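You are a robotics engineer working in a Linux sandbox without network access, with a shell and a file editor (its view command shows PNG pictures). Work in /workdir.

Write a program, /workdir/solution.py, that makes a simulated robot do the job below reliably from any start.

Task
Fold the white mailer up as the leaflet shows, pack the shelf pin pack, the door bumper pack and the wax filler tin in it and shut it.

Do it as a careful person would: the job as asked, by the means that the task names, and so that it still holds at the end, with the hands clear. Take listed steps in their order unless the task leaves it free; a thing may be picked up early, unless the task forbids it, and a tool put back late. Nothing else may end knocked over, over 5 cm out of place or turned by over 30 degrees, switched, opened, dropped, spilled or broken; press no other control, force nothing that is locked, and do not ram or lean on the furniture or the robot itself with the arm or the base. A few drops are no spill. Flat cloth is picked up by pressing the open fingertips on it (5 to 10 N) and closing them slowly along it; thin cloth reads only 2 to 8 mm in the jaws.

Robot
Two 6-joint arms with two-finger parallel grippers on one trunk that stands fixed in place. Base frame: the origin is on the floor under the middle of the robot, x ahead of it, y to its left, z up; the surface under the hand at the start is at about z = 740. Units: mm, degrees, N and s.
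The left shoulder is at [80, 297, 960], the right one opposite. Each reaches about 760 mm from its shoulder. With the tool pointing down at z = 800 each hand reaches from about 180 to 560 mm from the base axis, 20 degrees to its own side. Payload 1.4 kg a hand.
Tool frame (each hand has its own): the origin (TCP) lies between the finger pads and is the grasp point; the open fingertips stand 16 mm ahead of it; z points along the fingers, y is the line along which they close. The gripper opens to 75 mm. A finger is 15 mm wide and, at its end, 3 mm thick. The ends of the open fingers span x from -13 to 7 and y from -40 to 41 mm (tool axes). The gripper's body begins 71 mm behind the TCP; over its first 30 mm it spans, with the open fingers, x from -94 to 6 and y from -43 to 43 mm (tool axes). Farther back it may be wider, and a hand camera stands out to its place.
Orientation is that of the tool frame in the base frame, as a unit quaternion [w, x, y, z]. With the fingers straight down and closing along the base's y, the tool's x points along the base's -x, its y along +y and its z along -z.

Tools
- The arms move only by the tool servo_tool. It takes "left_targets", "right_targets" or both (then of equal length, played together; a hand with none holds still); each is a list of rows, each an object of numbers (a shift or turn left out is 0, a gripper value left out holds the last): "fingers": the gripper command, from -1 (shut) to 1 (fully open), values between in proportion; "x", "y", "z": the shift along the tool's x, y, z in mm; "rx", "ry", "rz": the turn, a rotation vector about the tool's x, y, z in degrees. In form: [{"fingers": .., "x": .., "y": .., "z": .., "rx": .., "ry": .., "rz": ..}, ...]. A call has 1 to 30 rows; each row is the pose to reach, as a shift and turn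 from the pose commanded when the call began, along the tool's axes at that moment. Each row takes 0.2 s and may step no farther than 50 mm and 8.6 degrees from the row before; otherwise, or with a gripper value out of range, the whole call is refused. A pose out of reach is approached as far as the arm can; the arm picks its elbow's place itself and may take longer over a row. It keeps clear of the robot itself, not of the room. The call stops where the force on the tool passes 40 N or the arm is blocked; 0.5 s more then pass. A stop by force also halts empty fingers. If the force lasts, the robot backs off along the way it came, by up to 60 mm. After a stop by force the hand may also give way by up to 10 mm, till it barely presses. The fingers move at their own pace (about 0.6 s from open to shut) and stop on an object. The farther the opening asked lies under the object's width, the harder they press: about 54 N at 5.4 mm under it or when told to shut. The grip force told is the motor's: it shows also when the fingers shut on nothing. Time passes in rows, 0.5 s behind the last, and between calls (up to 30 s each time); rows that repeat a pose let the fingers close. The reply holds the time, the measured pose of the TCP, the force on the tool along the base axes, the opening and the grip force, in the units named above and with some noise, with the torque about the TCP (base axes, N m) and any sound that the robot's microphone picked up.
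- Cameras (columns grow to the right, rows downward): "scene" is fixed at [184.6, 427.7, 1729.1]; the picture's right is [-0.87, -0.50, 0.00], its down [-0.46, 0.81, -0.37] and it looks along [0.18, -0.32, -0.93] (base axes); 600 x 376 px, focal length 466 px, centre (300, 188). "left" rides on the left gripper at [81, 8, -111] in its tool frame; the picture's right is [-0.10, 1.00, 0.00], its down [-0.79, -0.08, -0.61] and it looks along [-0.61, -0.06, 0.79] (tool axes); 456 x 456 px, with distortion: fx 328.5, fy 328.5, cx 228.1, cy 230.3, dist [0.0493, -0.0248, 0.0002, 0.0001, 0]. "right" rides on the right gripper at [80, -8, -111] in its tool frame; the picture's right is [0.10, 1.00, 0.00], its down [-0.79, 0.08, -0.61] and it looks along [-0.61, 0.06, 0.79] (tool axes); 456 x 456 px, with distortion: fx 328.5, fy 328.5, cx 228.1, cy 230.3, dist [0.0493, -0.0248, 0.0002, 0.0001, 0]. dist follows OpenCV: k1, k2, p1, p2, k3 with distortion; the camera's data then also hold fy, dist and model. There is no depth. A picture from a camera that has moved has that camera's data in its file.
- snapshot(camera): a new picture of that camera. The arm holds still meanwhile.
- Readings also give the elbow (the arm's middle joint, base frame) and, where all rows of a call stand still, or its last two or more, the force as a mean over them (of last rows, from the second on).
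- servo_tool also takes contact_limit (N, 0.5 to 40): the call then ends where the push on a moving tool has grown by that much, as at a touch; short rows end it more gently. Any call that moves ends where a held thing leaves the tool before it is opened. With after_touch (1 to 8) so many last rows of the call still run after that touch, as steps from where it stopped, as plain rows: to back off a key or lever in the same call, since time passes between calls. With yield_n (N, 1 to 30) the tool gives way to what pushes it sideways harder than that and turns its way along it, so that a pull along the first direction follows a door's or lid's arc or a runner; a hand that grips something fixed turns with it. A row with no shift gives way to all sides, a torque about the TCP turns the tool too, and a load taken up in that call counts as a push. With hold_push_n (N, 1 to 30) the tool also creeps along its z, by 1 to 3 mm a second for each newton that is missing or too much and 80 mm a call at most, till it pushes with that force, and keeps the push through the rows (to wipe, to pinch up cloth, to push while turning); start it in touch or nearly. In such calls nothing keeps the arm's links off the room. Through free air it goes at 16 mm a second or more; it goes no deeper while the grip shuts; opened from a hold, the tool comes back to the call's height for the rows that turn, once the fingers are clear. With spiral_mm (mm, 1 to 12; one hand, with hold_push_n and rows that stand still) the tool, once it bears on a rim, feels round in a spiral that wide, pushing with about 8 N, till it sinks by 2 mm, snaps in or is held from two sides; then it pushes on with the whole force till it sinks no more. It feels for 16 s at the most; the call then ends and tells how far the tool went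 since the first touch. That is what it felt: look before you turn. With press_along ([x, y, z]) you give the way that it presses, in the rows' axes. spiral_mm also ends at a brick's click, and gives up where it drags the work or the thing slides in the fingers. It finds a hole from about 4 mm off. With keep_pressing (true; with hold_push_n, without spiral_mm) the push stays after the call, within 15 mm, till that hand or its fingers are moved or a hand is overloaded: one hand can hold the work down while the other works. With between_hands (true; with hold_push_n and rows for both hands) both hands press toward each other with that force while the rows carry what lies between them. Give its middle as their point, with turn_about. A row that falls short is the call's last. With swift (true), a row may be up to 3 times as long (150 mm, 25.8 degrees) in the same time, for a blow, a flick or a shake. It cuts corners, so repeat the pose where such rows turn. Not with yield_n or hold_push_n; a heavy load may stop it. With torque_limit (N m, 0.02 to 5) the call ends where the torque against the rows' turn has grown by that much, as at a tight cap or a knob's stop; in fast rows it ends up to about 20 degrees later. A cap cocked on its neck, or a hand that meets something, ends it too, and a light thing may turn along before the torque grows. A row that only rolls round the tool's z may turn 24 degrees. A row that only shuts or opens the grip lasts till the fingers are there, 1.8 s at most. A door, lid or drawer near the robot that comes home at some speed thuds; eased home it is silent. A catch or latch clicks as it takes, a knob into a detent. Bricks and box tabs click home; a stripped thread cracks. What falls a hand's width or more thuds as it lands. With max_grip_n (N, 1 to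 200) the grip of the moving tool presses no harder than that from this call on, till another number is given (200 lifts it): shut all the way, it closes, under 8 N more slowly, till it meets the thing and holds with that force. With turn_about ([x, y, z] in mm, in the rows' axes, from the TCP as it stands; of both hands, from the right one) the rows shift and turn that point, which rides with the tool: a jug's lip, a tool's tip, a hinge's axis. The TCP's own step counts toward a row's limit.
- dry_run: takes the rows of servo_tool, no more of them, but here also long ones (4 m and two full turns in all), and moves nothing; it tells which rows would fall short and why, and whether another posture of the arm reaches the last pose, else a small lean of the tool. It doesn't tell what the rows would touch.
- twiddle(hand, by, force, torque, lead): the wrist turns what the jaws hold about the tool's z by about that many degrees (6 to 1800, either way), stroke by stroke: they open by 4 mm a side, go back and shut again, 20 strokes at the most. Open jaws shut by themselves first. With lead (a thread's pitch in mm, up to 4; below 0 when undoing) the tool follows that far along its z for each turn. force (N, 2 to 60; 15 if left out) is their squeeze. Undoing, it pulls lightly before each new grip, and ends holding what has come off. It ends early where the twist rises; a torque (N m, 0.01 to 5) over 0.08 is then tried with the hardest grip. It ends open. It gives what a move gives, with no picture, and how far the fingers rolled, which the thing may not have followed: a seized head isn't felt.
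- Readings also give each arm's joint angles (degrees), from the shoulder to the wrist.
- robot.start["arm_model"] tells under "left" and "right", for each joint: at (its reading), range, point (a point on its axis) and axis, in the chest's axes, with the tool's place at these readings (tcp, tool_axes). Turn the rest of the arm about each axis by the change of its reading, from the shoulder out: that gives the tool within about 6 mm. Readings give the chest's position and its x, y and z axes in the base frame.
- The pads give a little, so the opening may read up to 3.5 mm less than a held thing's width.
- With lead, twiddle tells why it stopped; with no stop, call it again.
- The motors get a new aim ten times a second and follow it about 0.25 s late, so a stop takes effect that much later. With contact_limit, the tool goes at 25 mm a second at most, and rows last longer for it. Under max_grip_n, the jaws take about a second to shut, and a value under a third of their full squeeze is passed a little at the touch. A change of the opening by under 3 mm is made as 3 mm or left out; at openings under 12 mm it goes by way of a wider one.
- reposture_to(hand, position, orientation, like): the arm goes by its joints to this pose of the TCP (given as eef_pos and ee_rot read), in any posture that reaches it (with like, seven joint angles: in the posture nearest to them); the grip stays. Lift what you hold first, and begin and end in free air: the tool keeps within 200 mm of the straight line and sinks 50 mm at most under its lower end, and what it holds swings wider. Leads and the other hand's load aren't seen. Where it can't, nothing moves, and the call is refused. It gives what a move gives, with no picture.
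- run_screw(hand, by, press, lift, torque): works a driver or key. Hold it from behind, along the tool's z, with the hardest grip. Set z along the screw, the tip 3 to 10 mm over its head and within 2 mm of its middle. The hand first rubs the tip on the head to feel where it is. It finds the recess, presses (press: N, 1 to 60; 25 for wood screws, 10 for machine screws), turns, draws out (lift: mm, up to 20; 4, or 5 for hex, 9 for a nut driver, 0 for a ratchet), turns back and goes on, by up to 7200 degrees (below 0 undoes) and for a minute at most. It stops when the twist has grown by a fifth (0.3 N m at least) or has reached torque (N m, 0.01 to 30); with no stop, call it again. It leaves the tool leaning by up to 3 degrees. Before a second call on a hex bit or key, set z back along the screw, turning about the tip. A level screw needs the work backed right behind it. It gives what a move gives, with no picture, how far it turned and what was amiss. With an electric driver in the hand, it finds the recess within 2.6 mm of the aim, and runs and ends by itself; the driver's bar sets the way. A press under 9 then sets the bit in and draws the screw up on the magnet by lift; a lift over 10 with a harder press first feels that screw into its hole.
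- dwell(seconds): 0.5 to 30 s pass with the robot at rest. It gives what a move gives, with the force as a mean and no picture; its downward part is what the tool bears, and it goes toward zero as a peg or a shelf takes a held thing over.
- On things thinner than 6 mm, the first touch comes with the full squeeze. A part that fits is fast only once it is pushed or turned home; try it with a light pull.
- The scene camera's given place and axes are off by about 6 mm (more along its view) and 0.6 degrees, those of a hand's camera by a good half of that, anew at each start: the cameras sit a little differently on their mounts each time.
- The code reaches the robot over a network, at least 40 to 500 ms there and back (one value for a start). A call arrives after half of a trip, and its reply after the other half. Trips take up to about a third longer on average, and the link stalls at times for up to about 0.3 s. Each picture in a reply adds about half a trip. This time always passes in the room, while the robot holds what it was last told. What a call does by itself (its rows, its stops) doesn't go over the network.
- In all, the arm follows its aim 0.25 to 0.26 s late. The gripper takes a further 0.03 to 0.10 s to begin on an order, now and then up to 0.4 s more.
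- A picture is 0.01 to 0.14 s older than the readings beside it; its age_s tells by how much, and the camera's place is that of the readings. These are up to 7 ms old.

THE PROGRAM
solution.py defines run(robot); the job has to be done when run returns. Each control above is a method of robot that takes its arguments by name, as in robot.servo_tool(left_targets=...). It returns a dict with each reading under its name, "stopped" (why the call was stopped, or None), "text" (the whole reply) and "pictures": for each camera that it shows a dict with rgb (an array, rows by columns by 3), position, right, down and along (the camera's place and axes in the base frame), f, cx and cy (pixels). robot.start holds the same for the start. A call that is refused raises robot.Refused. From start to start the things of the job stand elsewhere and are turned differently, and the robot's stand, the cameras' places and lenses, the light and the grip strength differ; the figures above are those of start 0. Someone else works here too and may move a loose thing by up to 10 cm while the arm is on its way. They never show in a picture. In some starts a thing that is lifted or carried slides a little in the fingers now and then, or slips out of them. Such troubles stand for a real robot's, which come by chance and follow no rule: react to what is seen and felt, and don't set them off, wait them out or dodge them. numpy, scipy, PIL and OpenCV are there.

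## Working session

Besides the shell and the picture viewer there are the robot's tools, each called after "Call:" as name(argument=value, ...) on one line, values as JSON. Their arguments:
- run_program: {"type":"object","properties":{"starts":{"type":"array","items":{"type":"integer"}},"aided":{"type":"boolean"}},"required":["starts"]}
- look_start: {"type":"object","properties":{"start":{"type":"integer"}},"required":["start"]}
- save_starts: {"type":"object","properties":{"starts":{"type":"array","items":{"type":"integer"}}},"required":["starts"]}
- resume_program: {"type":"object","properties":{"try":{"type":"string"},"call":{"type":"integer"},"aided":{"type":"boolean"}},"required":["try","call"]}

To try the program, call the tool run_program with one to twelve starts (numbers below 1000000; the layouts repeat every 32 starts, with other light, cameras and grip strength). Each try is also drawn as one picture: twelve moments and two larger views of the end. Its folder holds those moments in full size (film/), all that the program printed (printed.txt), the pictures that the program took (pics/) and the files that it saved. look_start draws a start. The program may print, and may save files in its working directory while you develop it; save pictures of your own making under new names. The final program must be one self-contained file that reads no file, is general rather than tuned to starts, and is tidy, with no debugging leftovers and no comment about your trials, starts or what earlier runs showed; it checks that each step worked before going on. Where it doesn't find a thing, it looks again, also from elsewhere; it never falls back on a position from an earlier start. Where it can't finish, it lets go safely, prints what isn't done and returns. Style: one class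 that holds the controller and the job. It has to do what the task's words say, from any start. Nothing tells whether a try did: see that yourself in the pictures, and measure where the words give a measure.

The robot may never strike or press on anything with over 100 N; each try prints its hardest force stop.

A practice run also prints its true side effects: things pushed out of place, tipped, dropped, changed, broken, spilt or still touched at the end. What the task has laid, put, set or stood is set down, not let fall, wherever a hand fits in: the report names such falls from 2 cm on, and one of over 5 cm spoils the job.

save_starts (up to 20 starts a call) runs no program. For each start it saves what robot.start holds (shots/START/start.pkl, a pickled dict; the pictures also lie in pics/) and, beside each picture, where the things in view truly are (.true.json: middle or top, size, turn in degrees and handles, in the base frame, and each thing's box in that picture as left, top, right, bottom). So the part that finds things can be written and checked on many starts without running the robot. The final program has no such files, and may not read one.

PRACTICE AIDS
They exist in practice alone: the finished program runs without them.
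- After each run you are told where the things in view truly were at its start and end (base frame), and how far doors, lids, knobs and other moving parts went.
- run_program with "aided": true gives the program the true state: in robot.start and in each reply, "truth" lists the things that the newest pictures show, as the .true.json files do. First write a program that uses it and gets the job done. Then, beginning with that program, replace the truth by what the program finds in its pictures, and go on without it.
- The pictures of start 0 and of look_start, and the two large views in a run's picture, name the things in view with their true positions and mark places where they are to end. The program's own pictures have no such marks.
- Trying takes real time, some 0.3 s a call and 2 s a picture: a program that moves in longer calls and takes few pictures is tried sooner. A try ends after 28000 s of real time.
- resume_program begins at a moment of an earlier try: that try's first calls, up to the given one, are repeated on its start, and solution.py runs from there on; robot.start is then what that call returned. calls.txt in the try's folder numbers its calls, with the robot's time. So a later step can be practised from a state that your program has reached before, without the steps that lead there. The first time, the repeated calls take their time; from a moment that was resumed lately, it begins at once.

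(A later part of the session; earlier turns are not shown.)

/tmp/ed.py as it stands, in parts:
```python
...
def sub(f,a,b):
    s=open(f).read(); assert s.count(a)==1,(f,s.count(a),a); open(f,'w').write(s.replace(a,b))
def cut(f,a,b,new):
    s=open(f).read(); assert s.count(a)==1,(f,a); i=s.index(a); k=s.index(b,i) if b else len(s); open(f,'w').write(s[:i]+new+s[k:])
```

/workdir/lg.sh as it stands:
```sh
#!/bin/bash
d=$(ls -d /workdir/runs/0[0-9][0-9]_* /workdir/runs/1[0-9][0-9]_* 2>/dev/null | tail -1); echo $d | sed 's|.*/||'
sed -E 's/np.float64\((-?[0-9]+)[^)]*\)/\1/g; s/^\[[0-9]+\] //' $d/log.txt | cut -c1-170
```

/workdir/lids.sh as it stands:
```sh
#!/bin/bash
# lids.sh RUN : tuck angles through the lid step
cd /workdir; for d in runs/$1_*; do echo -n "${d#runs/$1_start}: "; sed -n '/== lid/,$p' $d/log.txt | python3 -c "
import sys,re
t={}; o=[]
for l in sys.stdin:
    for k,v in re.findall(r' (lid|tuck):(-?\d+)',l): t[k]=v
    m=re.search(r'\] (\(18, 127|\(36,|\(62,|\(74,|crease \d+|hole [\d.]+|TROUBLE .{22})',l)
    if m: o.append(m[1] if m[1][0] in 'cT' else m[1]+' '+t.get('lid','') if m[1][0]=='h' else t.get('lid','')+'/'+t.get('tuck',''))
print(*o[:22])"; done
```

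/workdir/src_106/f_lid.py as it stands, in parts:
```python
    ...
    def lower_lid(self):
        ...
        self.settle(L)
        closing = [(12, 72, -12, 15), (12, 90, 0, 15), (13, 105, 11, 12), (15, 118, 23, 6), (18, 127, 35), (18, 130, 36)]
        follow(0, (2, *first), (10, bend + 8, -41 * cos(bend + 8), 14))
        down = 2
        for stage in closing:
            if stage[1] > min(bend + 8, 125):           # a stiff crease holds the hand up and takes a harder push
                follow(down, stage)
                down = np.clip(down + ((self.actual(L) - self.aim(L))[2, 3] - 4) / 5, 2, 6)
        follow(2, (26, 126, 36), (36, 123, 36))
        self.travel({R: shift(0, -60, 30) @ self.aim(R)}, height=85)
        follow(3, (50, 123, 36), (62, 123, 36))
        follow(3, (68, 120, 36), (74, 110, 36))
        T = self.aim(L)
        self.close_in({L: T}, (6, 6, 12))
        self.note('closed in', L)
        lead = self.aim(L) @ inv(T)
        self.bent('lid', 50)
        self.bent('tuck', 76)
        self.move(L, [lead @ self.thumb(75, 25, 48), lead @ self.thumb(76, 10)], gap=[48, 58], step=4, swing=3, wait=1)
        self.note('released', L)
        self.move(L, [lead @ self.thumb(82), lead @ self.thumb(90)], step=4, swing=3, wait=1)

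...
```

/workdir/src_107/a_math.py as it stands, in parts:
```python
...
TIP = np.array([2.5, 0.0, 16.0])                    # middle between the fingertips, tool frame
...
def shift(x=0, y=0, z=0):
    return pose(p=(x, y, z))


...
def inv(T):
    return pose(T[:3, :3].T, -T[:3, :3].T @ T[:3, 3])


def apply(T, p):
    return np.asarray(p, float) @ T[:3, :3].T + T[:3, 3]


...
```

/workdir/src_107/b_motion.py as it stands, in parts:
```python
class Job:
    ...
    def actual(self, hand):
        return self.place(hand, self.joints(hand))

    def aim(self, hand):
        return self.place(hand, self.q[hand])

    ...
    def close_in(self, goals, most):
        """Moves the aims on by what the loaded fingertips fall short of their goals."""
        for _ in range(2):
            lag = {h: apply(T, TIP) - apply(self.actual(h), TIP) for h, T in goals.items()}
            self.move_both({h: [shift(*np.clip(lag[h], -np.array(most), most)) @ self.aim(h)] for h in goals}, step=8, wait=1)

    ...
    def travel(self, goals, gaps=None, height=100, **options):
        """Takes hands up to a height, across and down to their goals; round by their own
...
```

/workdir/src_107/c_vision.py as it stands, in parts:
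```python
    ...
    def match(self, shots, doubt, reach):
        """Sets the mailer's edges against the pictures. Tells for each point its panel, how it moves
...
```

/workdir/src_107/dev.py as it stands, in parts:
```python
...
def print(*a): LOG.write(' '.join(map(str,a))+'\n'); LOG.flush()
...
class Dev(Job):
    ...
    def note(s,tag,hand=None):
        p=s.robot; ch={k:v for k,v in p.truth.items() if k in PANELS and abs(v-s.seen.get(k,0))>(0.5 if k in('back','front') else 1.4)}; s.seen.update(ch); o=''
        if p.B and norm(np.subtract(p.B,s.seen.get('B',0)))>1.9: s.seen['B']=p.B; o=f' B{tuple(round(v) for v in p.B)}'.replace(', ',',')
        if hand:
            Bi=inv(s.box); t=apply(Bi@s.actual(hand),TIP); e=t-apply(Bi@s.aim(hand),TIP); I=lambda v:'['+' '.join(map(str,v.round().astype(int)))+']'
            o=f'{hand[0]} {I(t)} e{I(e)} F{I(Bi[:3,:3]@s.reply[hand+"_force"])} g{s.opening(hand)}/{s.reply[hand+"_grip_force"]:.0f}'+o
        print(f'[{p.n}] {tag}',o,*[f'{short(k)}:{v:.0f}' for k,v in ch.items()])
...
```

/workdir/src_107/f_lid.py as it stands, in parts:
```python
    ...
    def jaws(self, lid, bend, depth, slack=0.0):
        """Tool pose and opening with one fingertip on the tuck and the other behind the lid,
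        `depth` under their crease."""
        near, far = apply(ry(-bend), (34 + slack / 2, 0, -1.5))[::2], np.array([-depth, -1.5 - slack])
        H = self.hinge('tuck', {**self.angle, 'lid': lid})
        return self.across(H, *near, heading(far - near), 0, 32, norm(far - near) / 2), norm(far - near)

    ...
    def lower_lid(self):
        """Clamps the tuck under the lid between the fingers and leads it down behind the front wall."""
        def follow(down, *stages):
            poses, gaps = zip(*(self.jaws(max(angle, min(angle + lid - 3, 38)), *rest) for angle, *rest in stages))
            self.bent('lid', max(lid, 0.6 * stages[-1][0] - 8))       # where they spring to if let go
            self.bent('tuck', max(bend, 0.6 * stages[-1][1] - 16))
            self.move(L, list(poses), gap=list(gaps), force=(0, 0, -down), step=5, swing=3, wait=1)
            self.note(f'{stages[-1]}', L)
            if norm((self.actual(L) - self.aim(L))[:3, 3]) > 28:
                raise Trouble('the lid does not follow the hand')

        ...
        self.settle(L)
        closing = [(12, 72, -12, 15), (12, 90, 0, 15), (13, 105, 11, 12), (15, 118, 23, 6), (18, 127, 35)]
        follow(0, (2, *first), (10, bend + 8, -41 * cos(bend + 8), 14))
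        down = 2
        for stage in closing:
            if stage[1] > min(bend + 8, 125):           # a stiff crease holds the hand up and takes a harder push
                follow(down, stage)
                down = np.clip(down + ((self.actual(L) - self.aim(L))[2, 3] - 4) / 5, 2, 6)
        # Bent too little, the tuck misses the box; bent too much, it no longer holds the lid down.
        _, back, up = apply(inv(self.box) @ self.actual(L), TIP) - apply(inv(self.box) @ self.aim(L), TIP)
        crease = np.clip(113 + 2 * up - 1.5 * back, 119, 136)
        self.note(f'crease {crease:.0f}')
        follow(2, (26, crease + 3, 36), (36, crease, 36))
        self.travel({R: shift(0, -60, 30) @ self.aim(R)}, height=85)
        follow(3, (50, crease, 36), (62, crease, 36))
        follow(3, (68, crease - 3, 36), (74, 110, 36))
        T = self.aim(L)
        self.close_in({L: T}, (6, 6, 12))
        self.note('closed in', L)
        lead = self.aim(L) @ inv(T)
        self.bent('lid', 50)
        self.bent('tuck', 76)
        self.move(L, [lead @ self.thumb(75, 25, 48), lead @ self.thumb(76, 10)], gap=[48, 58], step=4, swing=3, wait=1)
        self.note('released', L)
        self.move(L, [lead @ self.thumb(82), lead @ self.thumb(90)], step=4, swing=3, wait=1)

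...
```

```bash
cd /workdir && cat > t92.py <<'EOF'
import glob,re,sys,numpy as np
np.set_printoptions(precision=2,suppress=True,linewidth=160)
A=[]
for d in sorted(glob.glob('runs/*_start*')):
    if int(d[5:8])<93 or not glob.glob(d+'/log.txt'): continue
    t={'lid':0,'tuck':0}; cur={}
    for l in open(d+'/log.txt'):
        for k,v in re.findall(r' (lid|tuck):(-?\d+)',l): t[k]=int(v)
        l=l.replace('np.float64','')
        m=re.match(r'\[(\d+)\] \((\d+), \(?([\d.]+)\)?, (\d+)\) l \[(.*?)\] e\[(.*?)\] F\[(.*?)\] g([\d.]+)/(\d+)',l)
        if m:
            e=list(map(int,m[6].split())); cur[int(m[2])]=(float(m[3]),e[1],e[2],float(m[8]),t['lid'],t['tuck'])
            if int(m[2])==62 and 36 in cur: A.append((int(d[5:8]),int(d[14:]),*cur[36],*cur[62])); cur={}
A=np.array(A)
def fit(X,y,name):
    X=np.array(X).T; c=np.linalg.lstsq(X,y,rcond=None)[0]; e=X@c-y; print(name,len(y),c,'rms',e.std().round(1),'range',e.min().round(),e.max().round()); return e
o=np.ones(len(A)); n,ey,ez,g,lid,tk=A[:,2:8].T
e=fit([o,ey,ez],tk-n,'36: act-nom ~ 1,ey,ez')
fit([o,n-125,ey,ez],tk,'36: act ~ 1,nom,ey,ez'); fit([o,g-33,ey,ez],tk,'36: act ~ 1,g,ey,ez')
ok=A[:,13]>95
fit([x[ok] for x in (o,ey,ez,A[:,8]-n)],(A[:,13]-tk)[ok],'62-36 ~ 1,ey,ez,dnom')
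for r,x in zip(A,e):
    if r[0]==107 or abs(x)>5: print(int(r[0]),int(r[1]),r[2:8],r[9:].round(),f'res {x:.0f}')
EOF
python3 t92.py
```

```text
36: act-nom ~ 1,ey,ez 47 [-2.95  1.55 -0.92] rms 3.1 range -7.0 6.0
36: act ~ 1,nom,ey,ez 47 [122.53   0.64   1.47  -0.82] rms 2.6 range -7.0 5.0
36: act ~ 1,g,ey,ez 47 [124.67  -1.18   1.46  -0.88] rms 2.5 range -7.0 6.0
62-36 ~ 1,ey,ez,dnom 45 [-5.36  0.12  0.06  0.01] rms 2.6 range -8.0 6.0
98 245 [132.   10.   17.   30.1  23.  123. ] [  2.   9.  32.  54. 124.] res 6
106 265 [123.    6.   10.   34.9  26.  126. ] [ -4.   5.  35.  58. 122.] res -6
107 1026 [124.67   6.     8.    33.9   26.   129.  ] [ -4.   4.  34.  59. 125.] res -5
107 1032 [125.33   4.     9.    33.6   26.   127.  ] [ -5.   6.  34.  57. 124.] res -7
107 1033 [122.37   9.    10.    36.1   24.   125.  ] [ -2.   5.  36.  56. 122.] res -1
107 245 [130.57   0.    12.    32.    29.   116.  ] [ -8.   2.  32.  61. 112.] res 1
107 254 [126.53   0.    11.    32.7   29.   115.  ] [-11.  -2.  33.  64. 110.] res -2
107 255 [135.33  -5.    12.    29.6   32.   109.  ] [ -9.   4.  29.  61. 103.] res 5
107 255 [133.3 -14.   -1.   30.4  45.  106. ] [ -7.   4.  30.  62. 100.] res 4
107 255 [136. -18.   0.  30.  45. 102.] [-15.  -4.  28.  69.  79.] res 3
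107 255 [136.  -15.   -1.   29.3  44.  115. ] [-14.  -8.  29.  67. 110.] res -4
107 256 [129.33   1.    11.    31.7   30.   115.  ] [ -8.   6.  32.  59. 111.] res 3
107 257 [126.2   1.   10.   33.5  30.  121. ] [ -9.   0.  34.  64. 115.] res -5
107 259 [132.17  -2.    11.    29.5   30.   116.  ] [ -8.   3.  30.  61. 111.] res -0
107 265 [123.27   5.    10.    36.    27.   123.  ] [ -5.   5.  36.  58. 118.] res -4
107 269 [126.92   0.    10.    32.3   31.   115.  ] [ -9.   0.  33.  62. 109.] res -0
107 281 [124.56   5.    10.    33.7   28.   123.  ] [ -5.   4.  34.  60. 118.] res -3
```

```bash
cd /workdir && python3 - <<'EOF'
from ed import *
sub(F,"        def follow(down, *stages):","        def follow(down, *stages, squeeze=0):")
sub(F,"gap=list(gaps), force=(0, 0, -down), step=5, swing=3, wait=1)\n            self.note(f'{stages[-1]}', L)","gap=[gap - squeeze for gap in gaps], force=(0, 0, -down), step=5, swing=3, wait=1)\n            self.note(f'{tuple(round(v) for v in stages[-1])} squeeze {squeeze:.1f}', L)")
cut(F,"        # Bent too little, the tuck","        T = self.aim(L)\n        self.close_in({L: T}, (6, 6, 12))","""        follow(2, (26, 126, 36), (36, 123, 36))
        # Bent too little, the tuck misses the box; bent too much, it no longer holds the lid down.
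        # The way the hand has given tells how deep the crease sits in the jaws.
        _, back, up = apply(inv(self.box) @ self.actual(L), TIP) - apply(inv(self.box) @ self.aim(L), TIP)
        squeeze = np.clip(0.4 + 0.4 * up - 0.73 * back, 0, 11)
        follow(2, (36, 123, 36), squeeze=squeeze)
        self.travel({R: shift(0, -60, 30) @ self.aim(R)}, height=85)
        follow(3, (50, 123, 36), (62, 123, 36), (68, 120, 36), squeeze=squeeze)
        follow(3, (74, 110, 36))
""")
sub(F,"follow(3, (50, 123, 36), (62, 123, 36), (68, 120, 36), squeeze=squeeze)\n        follow(3, (74, 110, 36))","follow(3, (50, 123, 36), (62, 123, 36), squeeze=squeeze)\n        follow(3, (68, 120, 36), squeeze=squeeze)\n        follow(3, (74, 110, 36))")
EOF
sed -i "s/(\\\\(18, 127|\\\\(36,|\\\\(62,|\\\\(74,|crease \\\\d+|/(\\\\(18, 127|\\\\(36,|\\\\(62,|\\\\(74,|/" lids.sh
python3 mk.py lid '' 107_start255; sed -n '/def lower_lid/,/def shut_lid/p' src/f_lid.py
```

```text
resume 107_start255 call 561
    def lower_lid(self):
        """Clamps the tuck under the lid between the fingers and leads it down behind the front wall."""
        def follow(down, *stages, squeeze=0):
            poses, gaps = zip(*(self.jaws(max(angle, min(angle + lid - 3, 38)), *rest) for angle, *rest in stages))
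            self.bent('lid', max(lid, 0.6 * stages[-1][0] - 8))       # where they spring to if let go
            self.bent('tuck', max(bend, 0.6 * stages[-1][1] - 16))
            self.move(L, list(poses), gap=[gap - squeeze for gap in gaps], force=(0, 0, -down), step=5, swing=3, wait=1)
            self.note(f'{tuple(round(v) for v in stages[-1])} squeeze {squeeze:.1f}', L)
            if norm((self.actual(L) - self.aim(L))[:3, 3]) > 28:
                raise Trouble('the lid does not follow the hand')

        self.pin(R)
        lid, bend = self.angle['lid'], self.angle['tuck']
        first = (bend, -41 * cos(bend), 14)
        T, gap = self.jaws(lid, *first)
        self.travel({L: shift(-50, 0, 48) @ T}, {L: gap}, 215, max_grip_n=40)
        self.settle(L)
        self.move(L, [shift(-16, 0, 43) @ T, shift(z=14) @ T], step=14)
        self.settle(L)
        closing = [(12, 72, -12, 15), (12, 90, 0, 15), (13, 105, 11, 12), (15, 118, 23, 6), (18, 127, 35)]
        follow(0, (2, *first), (10, bend + 8, -41 * cos(bend + 8), 14))
        down = 2
        for stage in closing:
            if stage[1] > min(bend + 8, 125):           # a stiff crease holds the hand up and takes a harder push
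                follow(down, stage)
                down = np.clip(down + ((self.actual(L) - self.aim(L))[2, 3] - 4) / 5, 2, 6)
        follow(2, (26, 126, 36), (36, 123, 36))
        # Bent too little, the tuck misses the box; bent too much, it no longer holds the lid down.
        # The way the hand has given tells how deep the crease sits in the jaws.
        _, back, up = apply(inv(self.box) @ self.actual(L), TIP) - apply(inv(self.box) @ self.aim(L), TIP)
        squeeze = np.clip(0.4 + 0.4 * up - 0.73 * back, 0, 11)
        follow(2, (36, 123, 36), squeeze=squeeze)
        self.travel({R: shift(0, -60, 30) @ self.aim(R)}, height=85)
        follow(3, (50, 123, 36), (62, 123, 36), squeeze=squeeze)
        follow(3, (68, 120, 36), squeeze=squeeze)
        follow(3, (74, 110, 36))
        T = self.aim(L)
        self.close_in({L: T}, (6, 6, 12))
        self.note('closed in', L)
        lead = self.aim(L) @ inv(T)
        self.bent('lid', 50)
        self.bent('tuck', 76)
        self.move(L, [lead @ self.thumb(75, 25, 48), lead @ self.thumb(76, 10)], gap=[48, 58], step=4, swing=3, wait=1)
        self.note('released', L)
        self.move(L, [lead @ self.thumb(82), lead @ self.thumb(90)], step=4, swing=3, wait=1)

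    def shut_lid(self):
```

Call:
resume_program(try="107_start255", call=561, aided=true)

```text
start 255: the program ran to its end; ended at 1096 s after 40 calls; force stops 0; side effects: none; picture: runs/108_start255/film.png
truly, at the start (base frame, mm): white mailer middle [365.0, 203.0, 741.0], turned -77.0 degrees; shelf pin pack middle [431.0, -122.0, 749.0], turned 3.0 degrees; white mailer inside top [369.0, 204.0, 743.0], turned -77.0 degrees; door bumper pack middle [585.0, -14.0, 748.0], turned -33.0 degrees; wax filler tin middle [311.0, -108.0, 749.0], turned -83.0 degrees; white mailer front wall middle [274.0, 182.0, 741.0], turned to 0.0 degrees (shut 90.0, open 0.0); white mailer right outer wall middle [393.0, 80.0, 741.0], turned to 0.0 degrees (shut 90.0, open 0.0); white mailer back wall middle [457.0, 224.0, 741.0], turned to -0.0 degrees (shut 90.0, open 0.0); white mailer right front ear middle [301.0, 68.0, 741.0], turned to -0.0 degrees (shut 90.0, open 0.0); white mailer left outer wall middle [337.0, 326.0, 741.0], turned to 0.0 degrees (shut 90.0, open 0.0); white mailer right wall top middle [401.0, 45.0, 741.0], turned to 0.0 degrees (shut 90.0, open 0.0); black liner middle [450.0, -185.0, 747.0], turned 0.0 degrees; white mailer left front ear middle [249.0, 297.0, 741.0], turned to -0.0 degrees (shut 90.0, open 0.0); white mailer right back ear middle [482.0, 109.0, 741.0], turned to 0.0 degrees (shut 90.0, open 0.0); white mailer right inner wall middle [409.0, 11.0, 741.0], turned to 0.0 degrees (shut 90.0, open 0.0); white mailer left back ear middle [430.0, 338.0, 741.0], turned to 0.0 degrees (shut 90.0, open 0.0)
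truly, at the end (base frame, mm): spin cap middle [320.0, -461.0, 755.0], turned 0.0 degrees; spin cap middle [320.0, -395.0, 755.0], turned 0.0 degrees; teal oblong tile middle [345.0, -685.0, 745.0], turned 0.0 degrees; blue square tile middle [335.0, -300.0, 745.0], turned -90.0 degrees; yellow square tile middle [413.0, -300.0, 745.0], turned -90.0 degrees; white oblong tile middle [345.0, -763.0, 745.0], turned 0.0 degrees; setting board middle [505.0, -495.0, 766.0], turned -90.0 degrees; yellow square tile middle [491.0, -300.0, 745.0], turned -90.0 degrees; black liner middle [450.0, -230.0, 747.0], turned 0.0 degrees
truly, parts that move: white mailer front wall turns from 90 (shut) to 0 (open) degrees: 0 at the start, 0 to 150.6 on the way, 89.2 at the end; white mailer right outer wall turns from 90 (shut) to 0 (open) degrees: 0 at the start, -3.2 to 90.5 on the way, 89.7 at the end; white mailer back wall turns from 90 (shut) to 0 (open) degrees: -0 at the start, -0.4 to 91.2 on the way, 91.1 at the end; white mailer right front ear turns from 90 (shut) to 0 (open) degrees: -0 at the start, -37.2 to 153.4 on the way, 89.6 at the end; white mailer left outer wall turns from 90 (shut) to 0 (open) degrees: 0 at the start, -0.1 to 90.4 on the way, 89.7 at the end; white mailer right wall top turns from 90 (shut) to 0 (open) degrees: 0 at the start, -0.1 to 81.6 on the way, 79.1 at the end; white mailer left front ear turns from 90 (shut) to 0 (open) degrees: -0 at the start, -37.2 to 153 on the way, 89.6 at the end; white mailer right back ear turns from 90 (shut) to 0 (open) degrees: 0 at the start, 0 to 154.1 on the way, 89.6 at the end
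```

```bash
cd /workdir && ./lg.sh | tail -60
```

```text
108_start255
== lid [563] t=1021
(10, 51, -26, 14) squeeze 0.0 l [3 31 210] e[3 2 1] F[0 4 1] g45.2/0 B(372,31,-93,0) lid:7 tuck:51
(12, 72, -12, 15) squeeze 0.0 l [2 21 192] e[2 -1 -2] F[0 2 2] g56.2/0 back:91 lid:10 tuck:70
(12, 90, 0, 15) squeeze 0.0 l [2 20 182] e[2 -4 0] F[0 1 4] g58.9/0 tuck:82
(13, 105, 11, 12) squeeze 0.0 l [2 18 170] e[2 -6 -1] F[-1 0 5] g52.8/0 tuck:96
(15, 118, 23, 6) squeeze 0.0 l [2 21 162] e[2 -2 2] F[-1 -2 4] g41.4/0 tuck:108
(18, 127, 35) squeeze 0.0 l [2 25 158] e[2 4 7] F[0 -3 4] g31.9/3 lid:13 tuck:115
(36, 123, 36) squeeze 0.0 l [3 -1 139] e[3 3 6] F[0 2 4] g36.1/3 lid:29
(36, 123, 36) squeeze 0.3 l [3 -1 140] e[3 3 6] F[0 3 4] g36.1/3
(62, 123, 36) squeeze 0.3 l [1 -35 97] e[1 -7 -1] F[1 2 1] g36.1/3 lid:61 tuck:110
(68, 120, 36) squeeze 0.3 l [-1 -42 81] e[-1 -11 -7] F[1 0 2] g36.1/3 B(370,35,-93,0) lid:71 tuck:103
(74, 110, 36) squeeze 0.0 l [-3 -45 72] e[-3 -10 -6] F[0 1 2] g43.7/0 lid:75 tuck:101
closed in l [-3 -41 74] e[-11 -17 -16] F[-1 -2 0] g43.7/0
released l [-2 -49 82] e[-11 -14 -14] F[-2 -1 0] g57.8/0
down l [1 -49 72] e[-7 -10 -9] F[-1 0 3] g57.8/0 lid:84 tuck:95
pressed l [-2 -51 60] e[-11 -12 -20] F[0 0 10] g57.8/0 lid:91 tuck:88
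look shut_lid 0.60 e[ -1.5 -16.6   0.8] 
look lid_gap 0.73 e[-0.1 -3.1  0.4] 
hole 1.4 r [157 -39 149] e[0 -1 -1] F[0 0 -1] g0.0/4
== end [601] t=1096
```

```bash
cd /workdir && cat src/f_lid.py
```

```text
    # ---------------------------------------------------------------- shutting

    def pin(self, hand, x=80, y=-34):
        """Holds the box down with shut fingers laid on the front end of a side wall."""
        def at(rise=0.0):
            side = 90 + 105 * SIGN[hand]
            return self.box @ shift(-x * SIGN[hand], y, 69 + rise) @ tool(side + 110 * SIGN[hand], 57, side)

        if norm(self.force[hand]):
            return
        self.approach(hand, lambda: at(14), 0, max_grip_n=20)
        self.move(hand, at(10))
        self.settle(hand)
        self.move(hand, at(), step=5)
        self.press(hand, 9)
        self.note('pinned', hand)

    def fold_wing(self, hand):
        name = hand + ' wing'

        def at(a, back=0.0):
            H = self.hinge(name)
            up = np.sign(H[2, 1])
            return H @ ry(-a) @ shift(36, up * 82) @ rx(-90 * up) @ tool(0, 38) @ shift(z=-back)

        self.approach(hand, lambda: at(self.angle[name], 45), 40, 185, name)
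        self.twist(hand, name, at)
        if self.angle['tuck'] > 20:                     # the hand has bent it back
            self.bent('tuck', 16)
        self.look(hand)

    def step_wings(self):
        for hand, other in ((R, L), (L, R)):
            if self.angle[hand + ' wing'] >= 82:
                continue
            self.park(other)
            self.take_wall(hand)
            x, y, yaw = {L: (378, 30, -95), R: (372, -12, -81)}[hand]
            self.carry([hand], [(max(x, self.near + 42), y, yaw)])
            self.let_go(hand, 30, 40)
            self.move(hand, shift(0, 60 * SIGN[hand], 20) @ self.aim(hand))
            self.look(hand, doubt=8)
            self.pin(other)
            for _ in range(3):
                if self.angle[hand + ' wing'] < 82:
                    self.fold_wing(hand)
            if self.angle[hand + ' wing'] < 82:
                raise Trouble(f'the {hand} wing does not stay in')
            self.fix(hand + ' wing', self.angle[hand + ' wing'])
            if hand == R:
                self.park(R, L)

    def step_tuck(self):
        def at(lid, a, back=0.0, along=0):
            H = self.hinge('tuck', {**self.angle, 'lid': lid})
            return self.across(H, (38 + back) * cos(a), (38 + back) * sin(a), a - 90, along, 40)

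        self.step_wings()
        if self.angle['tuck'] > 35:
            return
        self.pin(R)
        self.approach(L, lambda: at(self.angle['lid'], self.angle['tuck'], 14, -100), 50, height=215)
        lid, start = self.angle['lid'], self.angle['tuck']
        self.move(L, at(lid, start), step=14)
        self.take(L, 35)
        self.move(L, [at(*stage) for stage in np.linspace((lid, start), (-14, 90), 16)[1:]], wait=1)
        self.note('over', L)
        self.dwell(7)
        self.move(L, [at(*stage) for stage in np.linspace((-14, 90), (3, 47), 7)[1:]])
        self.fingers(L, 30)
        self.move(L, at(3, 47, 28))
        self.bent('lid', 3, 4)
        self.bent('tuck', 43, 8)
        self.look(L, R)
        self.move(L, shift(-20, 0, 25) @ self.aim(L))
        if self.angle['tuck'] <= 35:
            raise Trouble('the tuck takes no crease')

    def jaws(self, lid, bend, depth, slack=0.0):
        """Tool pose and opening with one fingertip on the tuck and the other behind the lid,
        `depth` under their crease."""
        near, far = apply(ry(-bend), (34 + slack / 2, 0, -1.5))[::2], np.array([-depth, -1.5 - slack])
        H = self.hinge('tuck', {**self.angle, 'lid': lid})
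        return self.across(H, *near, heading(far - near), 0, 32, norm(far - near) / 2), norm(far - near)

    def thumb(self, lid, tilt=0, gap=58):
        """Tool pose with one fingertip on the lid and the other free before it."""
        H = self.hinge('tuck', {**self.angle, 'lid': lid})
        return self.across(H, -36, -1.5, tilt - lid - 90, 0, 32, -gap / 2)

    def open_lid(self):
        """Bends a half shut lid back up, with one finger before the edge of the tuck."""
        def at(lid, before=0):
            H = self.hinge('tuck', {**self.angle, 'lid': lid})
            edge, tilt = apply(ry(-self.angle['tuck']), (57, 0, 0))[::2], np.interp(lid, (0, 50), (8, 30))
            return self.across(H, *edge, tilt - lid - 90, 0, 32, 37.5 - before) @ shift(z=26)

        self.pin(R, 83, -54)                            # clear of the wing
        self.approach(L, lambda: at(self.angle['lid'], 14) @ shift(z=-50), 75, 215)
        start = self.angle['lid']
        self.bent('lid', 14)
        self.move(L, [at(start, 14)] + [at(lid) for lid in np.linspace(start, -16, 8)], step=12, swing=4)
        self.note('opened', L)
        self.dwell(8)
        self.move(L, [at(lid) for lid in np.linspace(-6, 28, 4)] + [at(28, 8) @ shift(z=-55)], step=14)
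        self.doubt['tuck'] = 16
        with suppress(Trouble):
            self.measure(L, 'lid', 'tuck')

    def lower_lid(self):
        """Clamps the tuck under the lid between the fingers and leads it down behind the front wall."""
        def follow(down, *stages, squeeze=0):
            poses, gaps = zip(*(self.jaws(max(angle, min(angle + lid - 3, 38)), *rest) for angle, *rest in stages))
            self.bent('lid', max(lid, 0.6 * stages[-1][0] - 8))       # where they spring to if let go
            self.bent('tuck', max(bend, 0.6 * stages[-1][1] - 16))
            self.move(L, list(poses), gap=[gap - squeeze for gap in gaps], force=(0, 0, -down), step=5, swing=3, wait=1)
            self.note(f'{tuple(round(v) for v in stages[-1])} squeeze {squeeze:.1f}', L)
            if norm((self.actual(L) - self.aim(L))[:3, 3]) > 28:
                raise Trouble('the lid does not follow the hand')

        self.pin(R)
        lid, bend = self.angle['lid'], self.angle['tuck']
        first = (bend, -41 * cos(bend), 14)
        T, gap = self.jaws(lid, *first)
        self.travel({L: shift(-50, 0, 48) @ T}, {L: gap}, 215, max_grip_n=40)
        self.settle(L)
        self.move(L, [shift(-16, 0, 43) @ T, shift(z=14) @ T], step=14)
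        self.settle(L)
        closing = [(12, 72, -12, 15), (12, 90, 0, 15), (13, 105, 11, 12), (15, 118, 23, 6), (18, 127, 35)]
        follow(0, (2, *first), (10, bend + 8, -41 * cos(bend + 8), 14))
        down = 2
        for stage in closing:
            if stage[1] > min(bend + 8, 125):           # a stiff crease holds the hand up and takes a harder push
                follow(down, stage)
                down = np.clip(down + ((self.actual(L) - self.aim(L))[2, 3] - 4) / 5, 2, 6)
        follow(2, (26, 126, 36), (36, 123, 36))
        # Bent too little, the tuck misses the box; bent too much, it no longer holds the lid down.
        # The way the hand has given tells how deep the crease sits in the jaws.
        _, back, up = apply(inv(self.box) @ self.actual(L), TIP) - apply(inv(self.box) @ self.aim(L), TIP)
        squeeze = np.clip(0.4 + 0.4 * up - 0.73 * back, 0, 11)
        follow(2, (36, 123, 36), squeeze=squeeze)
        self.travel({R: shift(0, -60, 30) @ self.aim(R)}, height=85)
        follow(3, (50, 123, 36), (62, 123, 36), squeeze=squeeze)
        follow(3, (68, 120, 36), squeeze=squeeze)
        follow(3, (74, 110, 36))
        T = self.aim(L)
        self.close_in({L: T}, (6, 6, 12))
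        self.note('closed in', L)
        lead = self.aim(L) @ inv(T)
        self.bent('lid', 50)
        self.bent('tuck', 76)
        self.move(L, [lead @ self.thumb(75, 25, 48), lead @ self.thumb(76, 10)], gap=[48, 58], step=4, swing=3, wait=1)
        self.note('released', L)
        self.move(L, [lead @ self.thumb(82), lead @ self.thumb(90)], step=4, swing=3, wait=1)

    def shut_lid(self):
        """Brings the lid down, presses it home and sees that it does not spring open."""
        if self.angle['lid'] < (62 if self.doubt['lid'] <= 4 else 45):
            if self.angle['lid'] > 16:
                self.open_lid()
            self.step_tuck()
            self.lower_lid()
        else:
            self.approach(L, lambda: shift(z=25) @ self.thumb(self.angle['lid']), 58, 170)
            self.move(L, [self.thumb(a) for a in np.linspace(self.angle['lid'], 90, 5)], step=4, swing=3, wait=1)
        self.note('down', L)
        self.press(L, 7, 5)
        self.press(L, 15, 6)
        self.dwell(10)
        self.note('pressed', L)
        height = apply(self.actual(L), TIP)[2] - TABLE
        self.press(L, 3)
        self.move(L, shift(z=70) @ self.aim(L), force=(0, 0, 0), step=8)
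        self.fix('lid', 91)
        self.fix('tuck', 88)
        with suppress(Trouble):
            if 55 < height < 72 and self.look(L, doubt=8) > 0.52:
                return self.park(L)
        self.bent('lid', 52)
        self.bent('tuck', 58)
        raise Trouble('the lid does not stay shut')

    def lid_gap(self):
        """Looks from the side at the front corner; tells the width of the dark hole that a raised lid leaves there."""
        for distance in (130, 170, 210):
            if self.face(R, apply(self.box, (50, -30, 60)), distance, 0, 45, 40):
                shots = [self.shoot('scene'), self.shoot(R)]
                self.study(shots, 5)
                uv, depth = pixels(shots[1], self.viewpoint(shots[1]), apply(self.box, (82, -48, 70)))
                scale = shots[1].f / depth
                level, free = (cv2.getRectSubPix(picture, (int(44 * scale),) * 2, tuple(uv.tolist()))
                               for picture in (shots[1].rgb.mean(2), shots[1].free))
                if free.mean() > 0.8:
                    dark = np.pad(free * (level < 0.3 * np.percentile(level, 80)), 1)
                    return 2 * cv2.distanceTransform(dark, cv2.DIST_L2, 5).max() / scale
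        raise Trouble("the lid's corner is not to be seen")

    def step_lid(self):
        """Shuts the lid, and presses it again while it is seen to stand ajar."""
        for _ in range(3):
            self.shut_lid()
            gap = self.lid_gap()
            self.note(f'hole {gap:.1f}', R)
            self.park(R)
            if gap < 4.5:
                return
            self.bent('lid', 84, 4)
        raise Trouble('the lid stands ajar')

    # ---------------------------------------------------------------- the job

    def free(self, hand):
        """Lets go of the mailer and lifts the hand out over it."""
        tip = apply(inv(self.box) @ self.aim(hand), TIP)
        with suppress(Trouble):
            self.let_go(hand, 75 if self.opening(hand) > 16 else self.opening(hand) + 22)
        for height in (120, 180, 235) if norm(tip[:2]) < 130 else (120,):
            with suppress(Trouble):
                self.move(hand, self.raised(self.aim(hand), height), step=15)

    def withdraw(self):
        """Sets down or lets go of what the hands hold and takes them aside."""
        self.told = dict.fromkeys(SIGN)
        for hand in SIGN:
            with suppress(Trouble):
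                self.relax(hand)
        if self.load and self.gap[R] == 0 and self.holds(self.load[0]):
            with suppress(Trouble):
                self.move(R, [self.raised(self.aim(R), 100), self.gate()], by_joints=True, step=24)
                self.put(*self.load, 55)
        self.load = None
        for hand in sorted(SIGN, key=self.opening, reverse=True):       # the one that holds the mailer down goes last
            if not self.parked(hand):
                self.free(hand)
                self.park(hand, height=0)

    def recover(self):
        """Finds out anew how the mailer and the things lie."""
        self.withdraw()
        if self.left:
            loose = [name for name in PANELS if name in self.doubt]
            shots, fits = [self.shoot('scene')], [(0, self.box, self.angle)]
            for lid in (0, 25, 50, 91) if self.angle['lid'] > 10 else [self.angle['lid']]:
                self.box, self.angle, self.doubt = fits[0][1], {**fits[0][2], 'lid': lid}, dict.fromkeys(loose, 20)
                with suppress(Trouble):
                    fits.append((self.study(shots, 16), self.box, self.angle))
            _, self.box, self.angle = max(fits, key=lambda fit: fit[0])
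            self.doubt = dict.fromkeys(loose, 20)       # one view alone may fit two angles
            hand = L if self.box[1, 3] > 0 else R
            self.face(hand, apply(self.box, (0, 0, 30)), 190)
            self.look(hand, doubt=12)
            with suppress(Trouble):
                self.measure(hand, *loose)
            self.withdraw()

    def attempt(self, step, mend):
        """Carries out a step; if it meets with trouble, mends matters and does it again."""
        for tries in range(1, 5):
            try:
                if tries > 1:
                    mend()
                return step()
            except (Trouble, self.robot.Refused) as trouble:
                self.troubled(trouble)
                if tries == 4:
                    raise

    def persist(self, hand, step, *flaps):
        """Attempts a step with one hand while the other goes on holding the mailer down."""
        def anew():
            self.press(L if hand == R else R, 10)
            self.free(hand)
            self.doubt.update(dict.fromkeys(flaps, 20))
            with suppress(Trouble):
                self.measure(hand, *flaps)

        self.attempt(step, anew)

    def run(self):
        """Takes the steps in their order. If one fails for good, lets go and tells what is not done."""
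        steps = [(self.step_calibrate, 'find the blank and the things'),
                 (self.step_clear, 'make room'),
                 (self.step_turn, 'turn the blank'),
                 (self.step_front, 'raise the front wall'),
                 (self.step_carry, 'bring the blank before both hands'),
                 (self.step_front_ears, 'fold the front ears in'),
                 (self.step_crease_sides, 'crease the sides'),
                 (self.step_back_ears, 'fold the back ears in'),
                 (self.step_left_side, 'raise the back wall and lock the left side'),
                 (self.step_right_side, 'lock the right side'),
                 (self.step_pack, 'pack the things'),
                 (self.step_wings, "fold the lid's wings in"),
                 (self.step_tuck, 'crease the tuck'),
                 (self.step_lid, 'shut the lid')]
        for k, (step, _) in enumerate(steps):
            try:
                self.attempt(step, self.recover)
            except (Trouble, self.robot.Refused) as trouble:
                with suppress(Trouble, self.robot.Refused):
                    self.withdraw()
                print(f'Gave up: {trouble}. Not done: {", ".join(words for _, words in steps[k:])}.')
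                return
        print('The mailer is folded, packed and shut.')


def run(robot):
    Job(robot).run()
```

```bash
cd /workdir && ls -d tries/* 2>/dev/null | tail -3; ls | head -80; cat lg.sh lids.sh res.sh; ls ex
```

```text
__pycache__
b.sh
chk.py
ctl.py
dry.pkl
e1.py
ed.py
edge.pkl
endpic.py
ex
final_057.py
final_069.py
final_102.py
geo.py
hit.pkl
k.pkl
kin.py
last.sh
lay.py
lg.sh
lg2.sh
lib.py
lids.sh
log.py
log.txt
lookstat.py
lx.sh
mk.py
mk.sh
montage.py
moved.py
off.py
pics
pk.py
reg.py
res.sh
rp.py
rs.py
runs
shots
shw.py
sidepic.py
sim.py
simall.sh
solution.py
spots.sh
src
src_049
src_050
src_051
src_052
src_053
src_054
src_055
src_056
src_057
src_058
src_063
src_067
src_069
src_093
src_102
src_106
src_107
st.py
start0
sumlog.py
t1.py
t10.py
t11.py
t12.py
t13.py
t14.py
t15.py
t16.py
t17.py
t18.py
t19.py
t2.py
#!/bin/bash
d=$(ls -d /workdir/runs/0[0-9][0-9]_* /workdir/runs/1[0-9][0-9]_* 2>/dev/null | tail -1); echo $d | sed 's|.*/||'
sed -E 's/np.float64\((-?[0-9]+)[^)]*\)/\1/g; s/^\[[0-9]+\] //' $d/log.txt | cut -c1-170
#!/bin/bash
# lids.sh RUN : tuck angles through the lid step
cd /workdir; for d in runs/$1_*; do echo -n "${d#runs/$1_start}: "; sed -n '/== lid/,$p' $d/log.txt | python3 -c "
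import sys,re
t={}; o=[]
for l in sys.stdin:
    for k,v in re.findall(r' (lid|tuck):(-?\d+)',l): t[k]=v
    m=re.search(r'\] (\(18, 127|\(36,|\(62,|\(74,|hole [\d.]+|TROUBLE .{22})',l)
    if m: o.append(m[1] if m[1][0] in 'cT' else m[1]+' '+t.get('lid','') if m[1][0]=='h' else t.get('lid','')+'/'+t.get('tuck',''))
print(*o[:22])"; done
#!/bin/bash
for d in /workdir/runs/$1_start*; do f=$d/log.txt; echo "#${d##*start} end=$(grep -c '== end' $f) $(grep -E 'TROUBLE|!! stopped|!! SHORT' $f | grep -v 'left the tool' | cut -c1-130 | tr '\n' '|')"; done
cal.py
chaos.py
e1.py
e10.py
e11.py
e12.py
e13.py
e14.py
e15.py
e16.py
e17.py
e18.py
e2.py
e3.py
e4.py
e5.py
e6.py
e7.py
e8.py
e9.py
inj.py
inj2.py
lidc.py
lidt.py
lidw.py
lidx.py
lidy.py
lidz.py
p1.py
peek.py
peek2.py
peek3.py
peek4.py
pos.py
short.py
simlid.py
stale.py
watch.py
x1.py
x2.py
```

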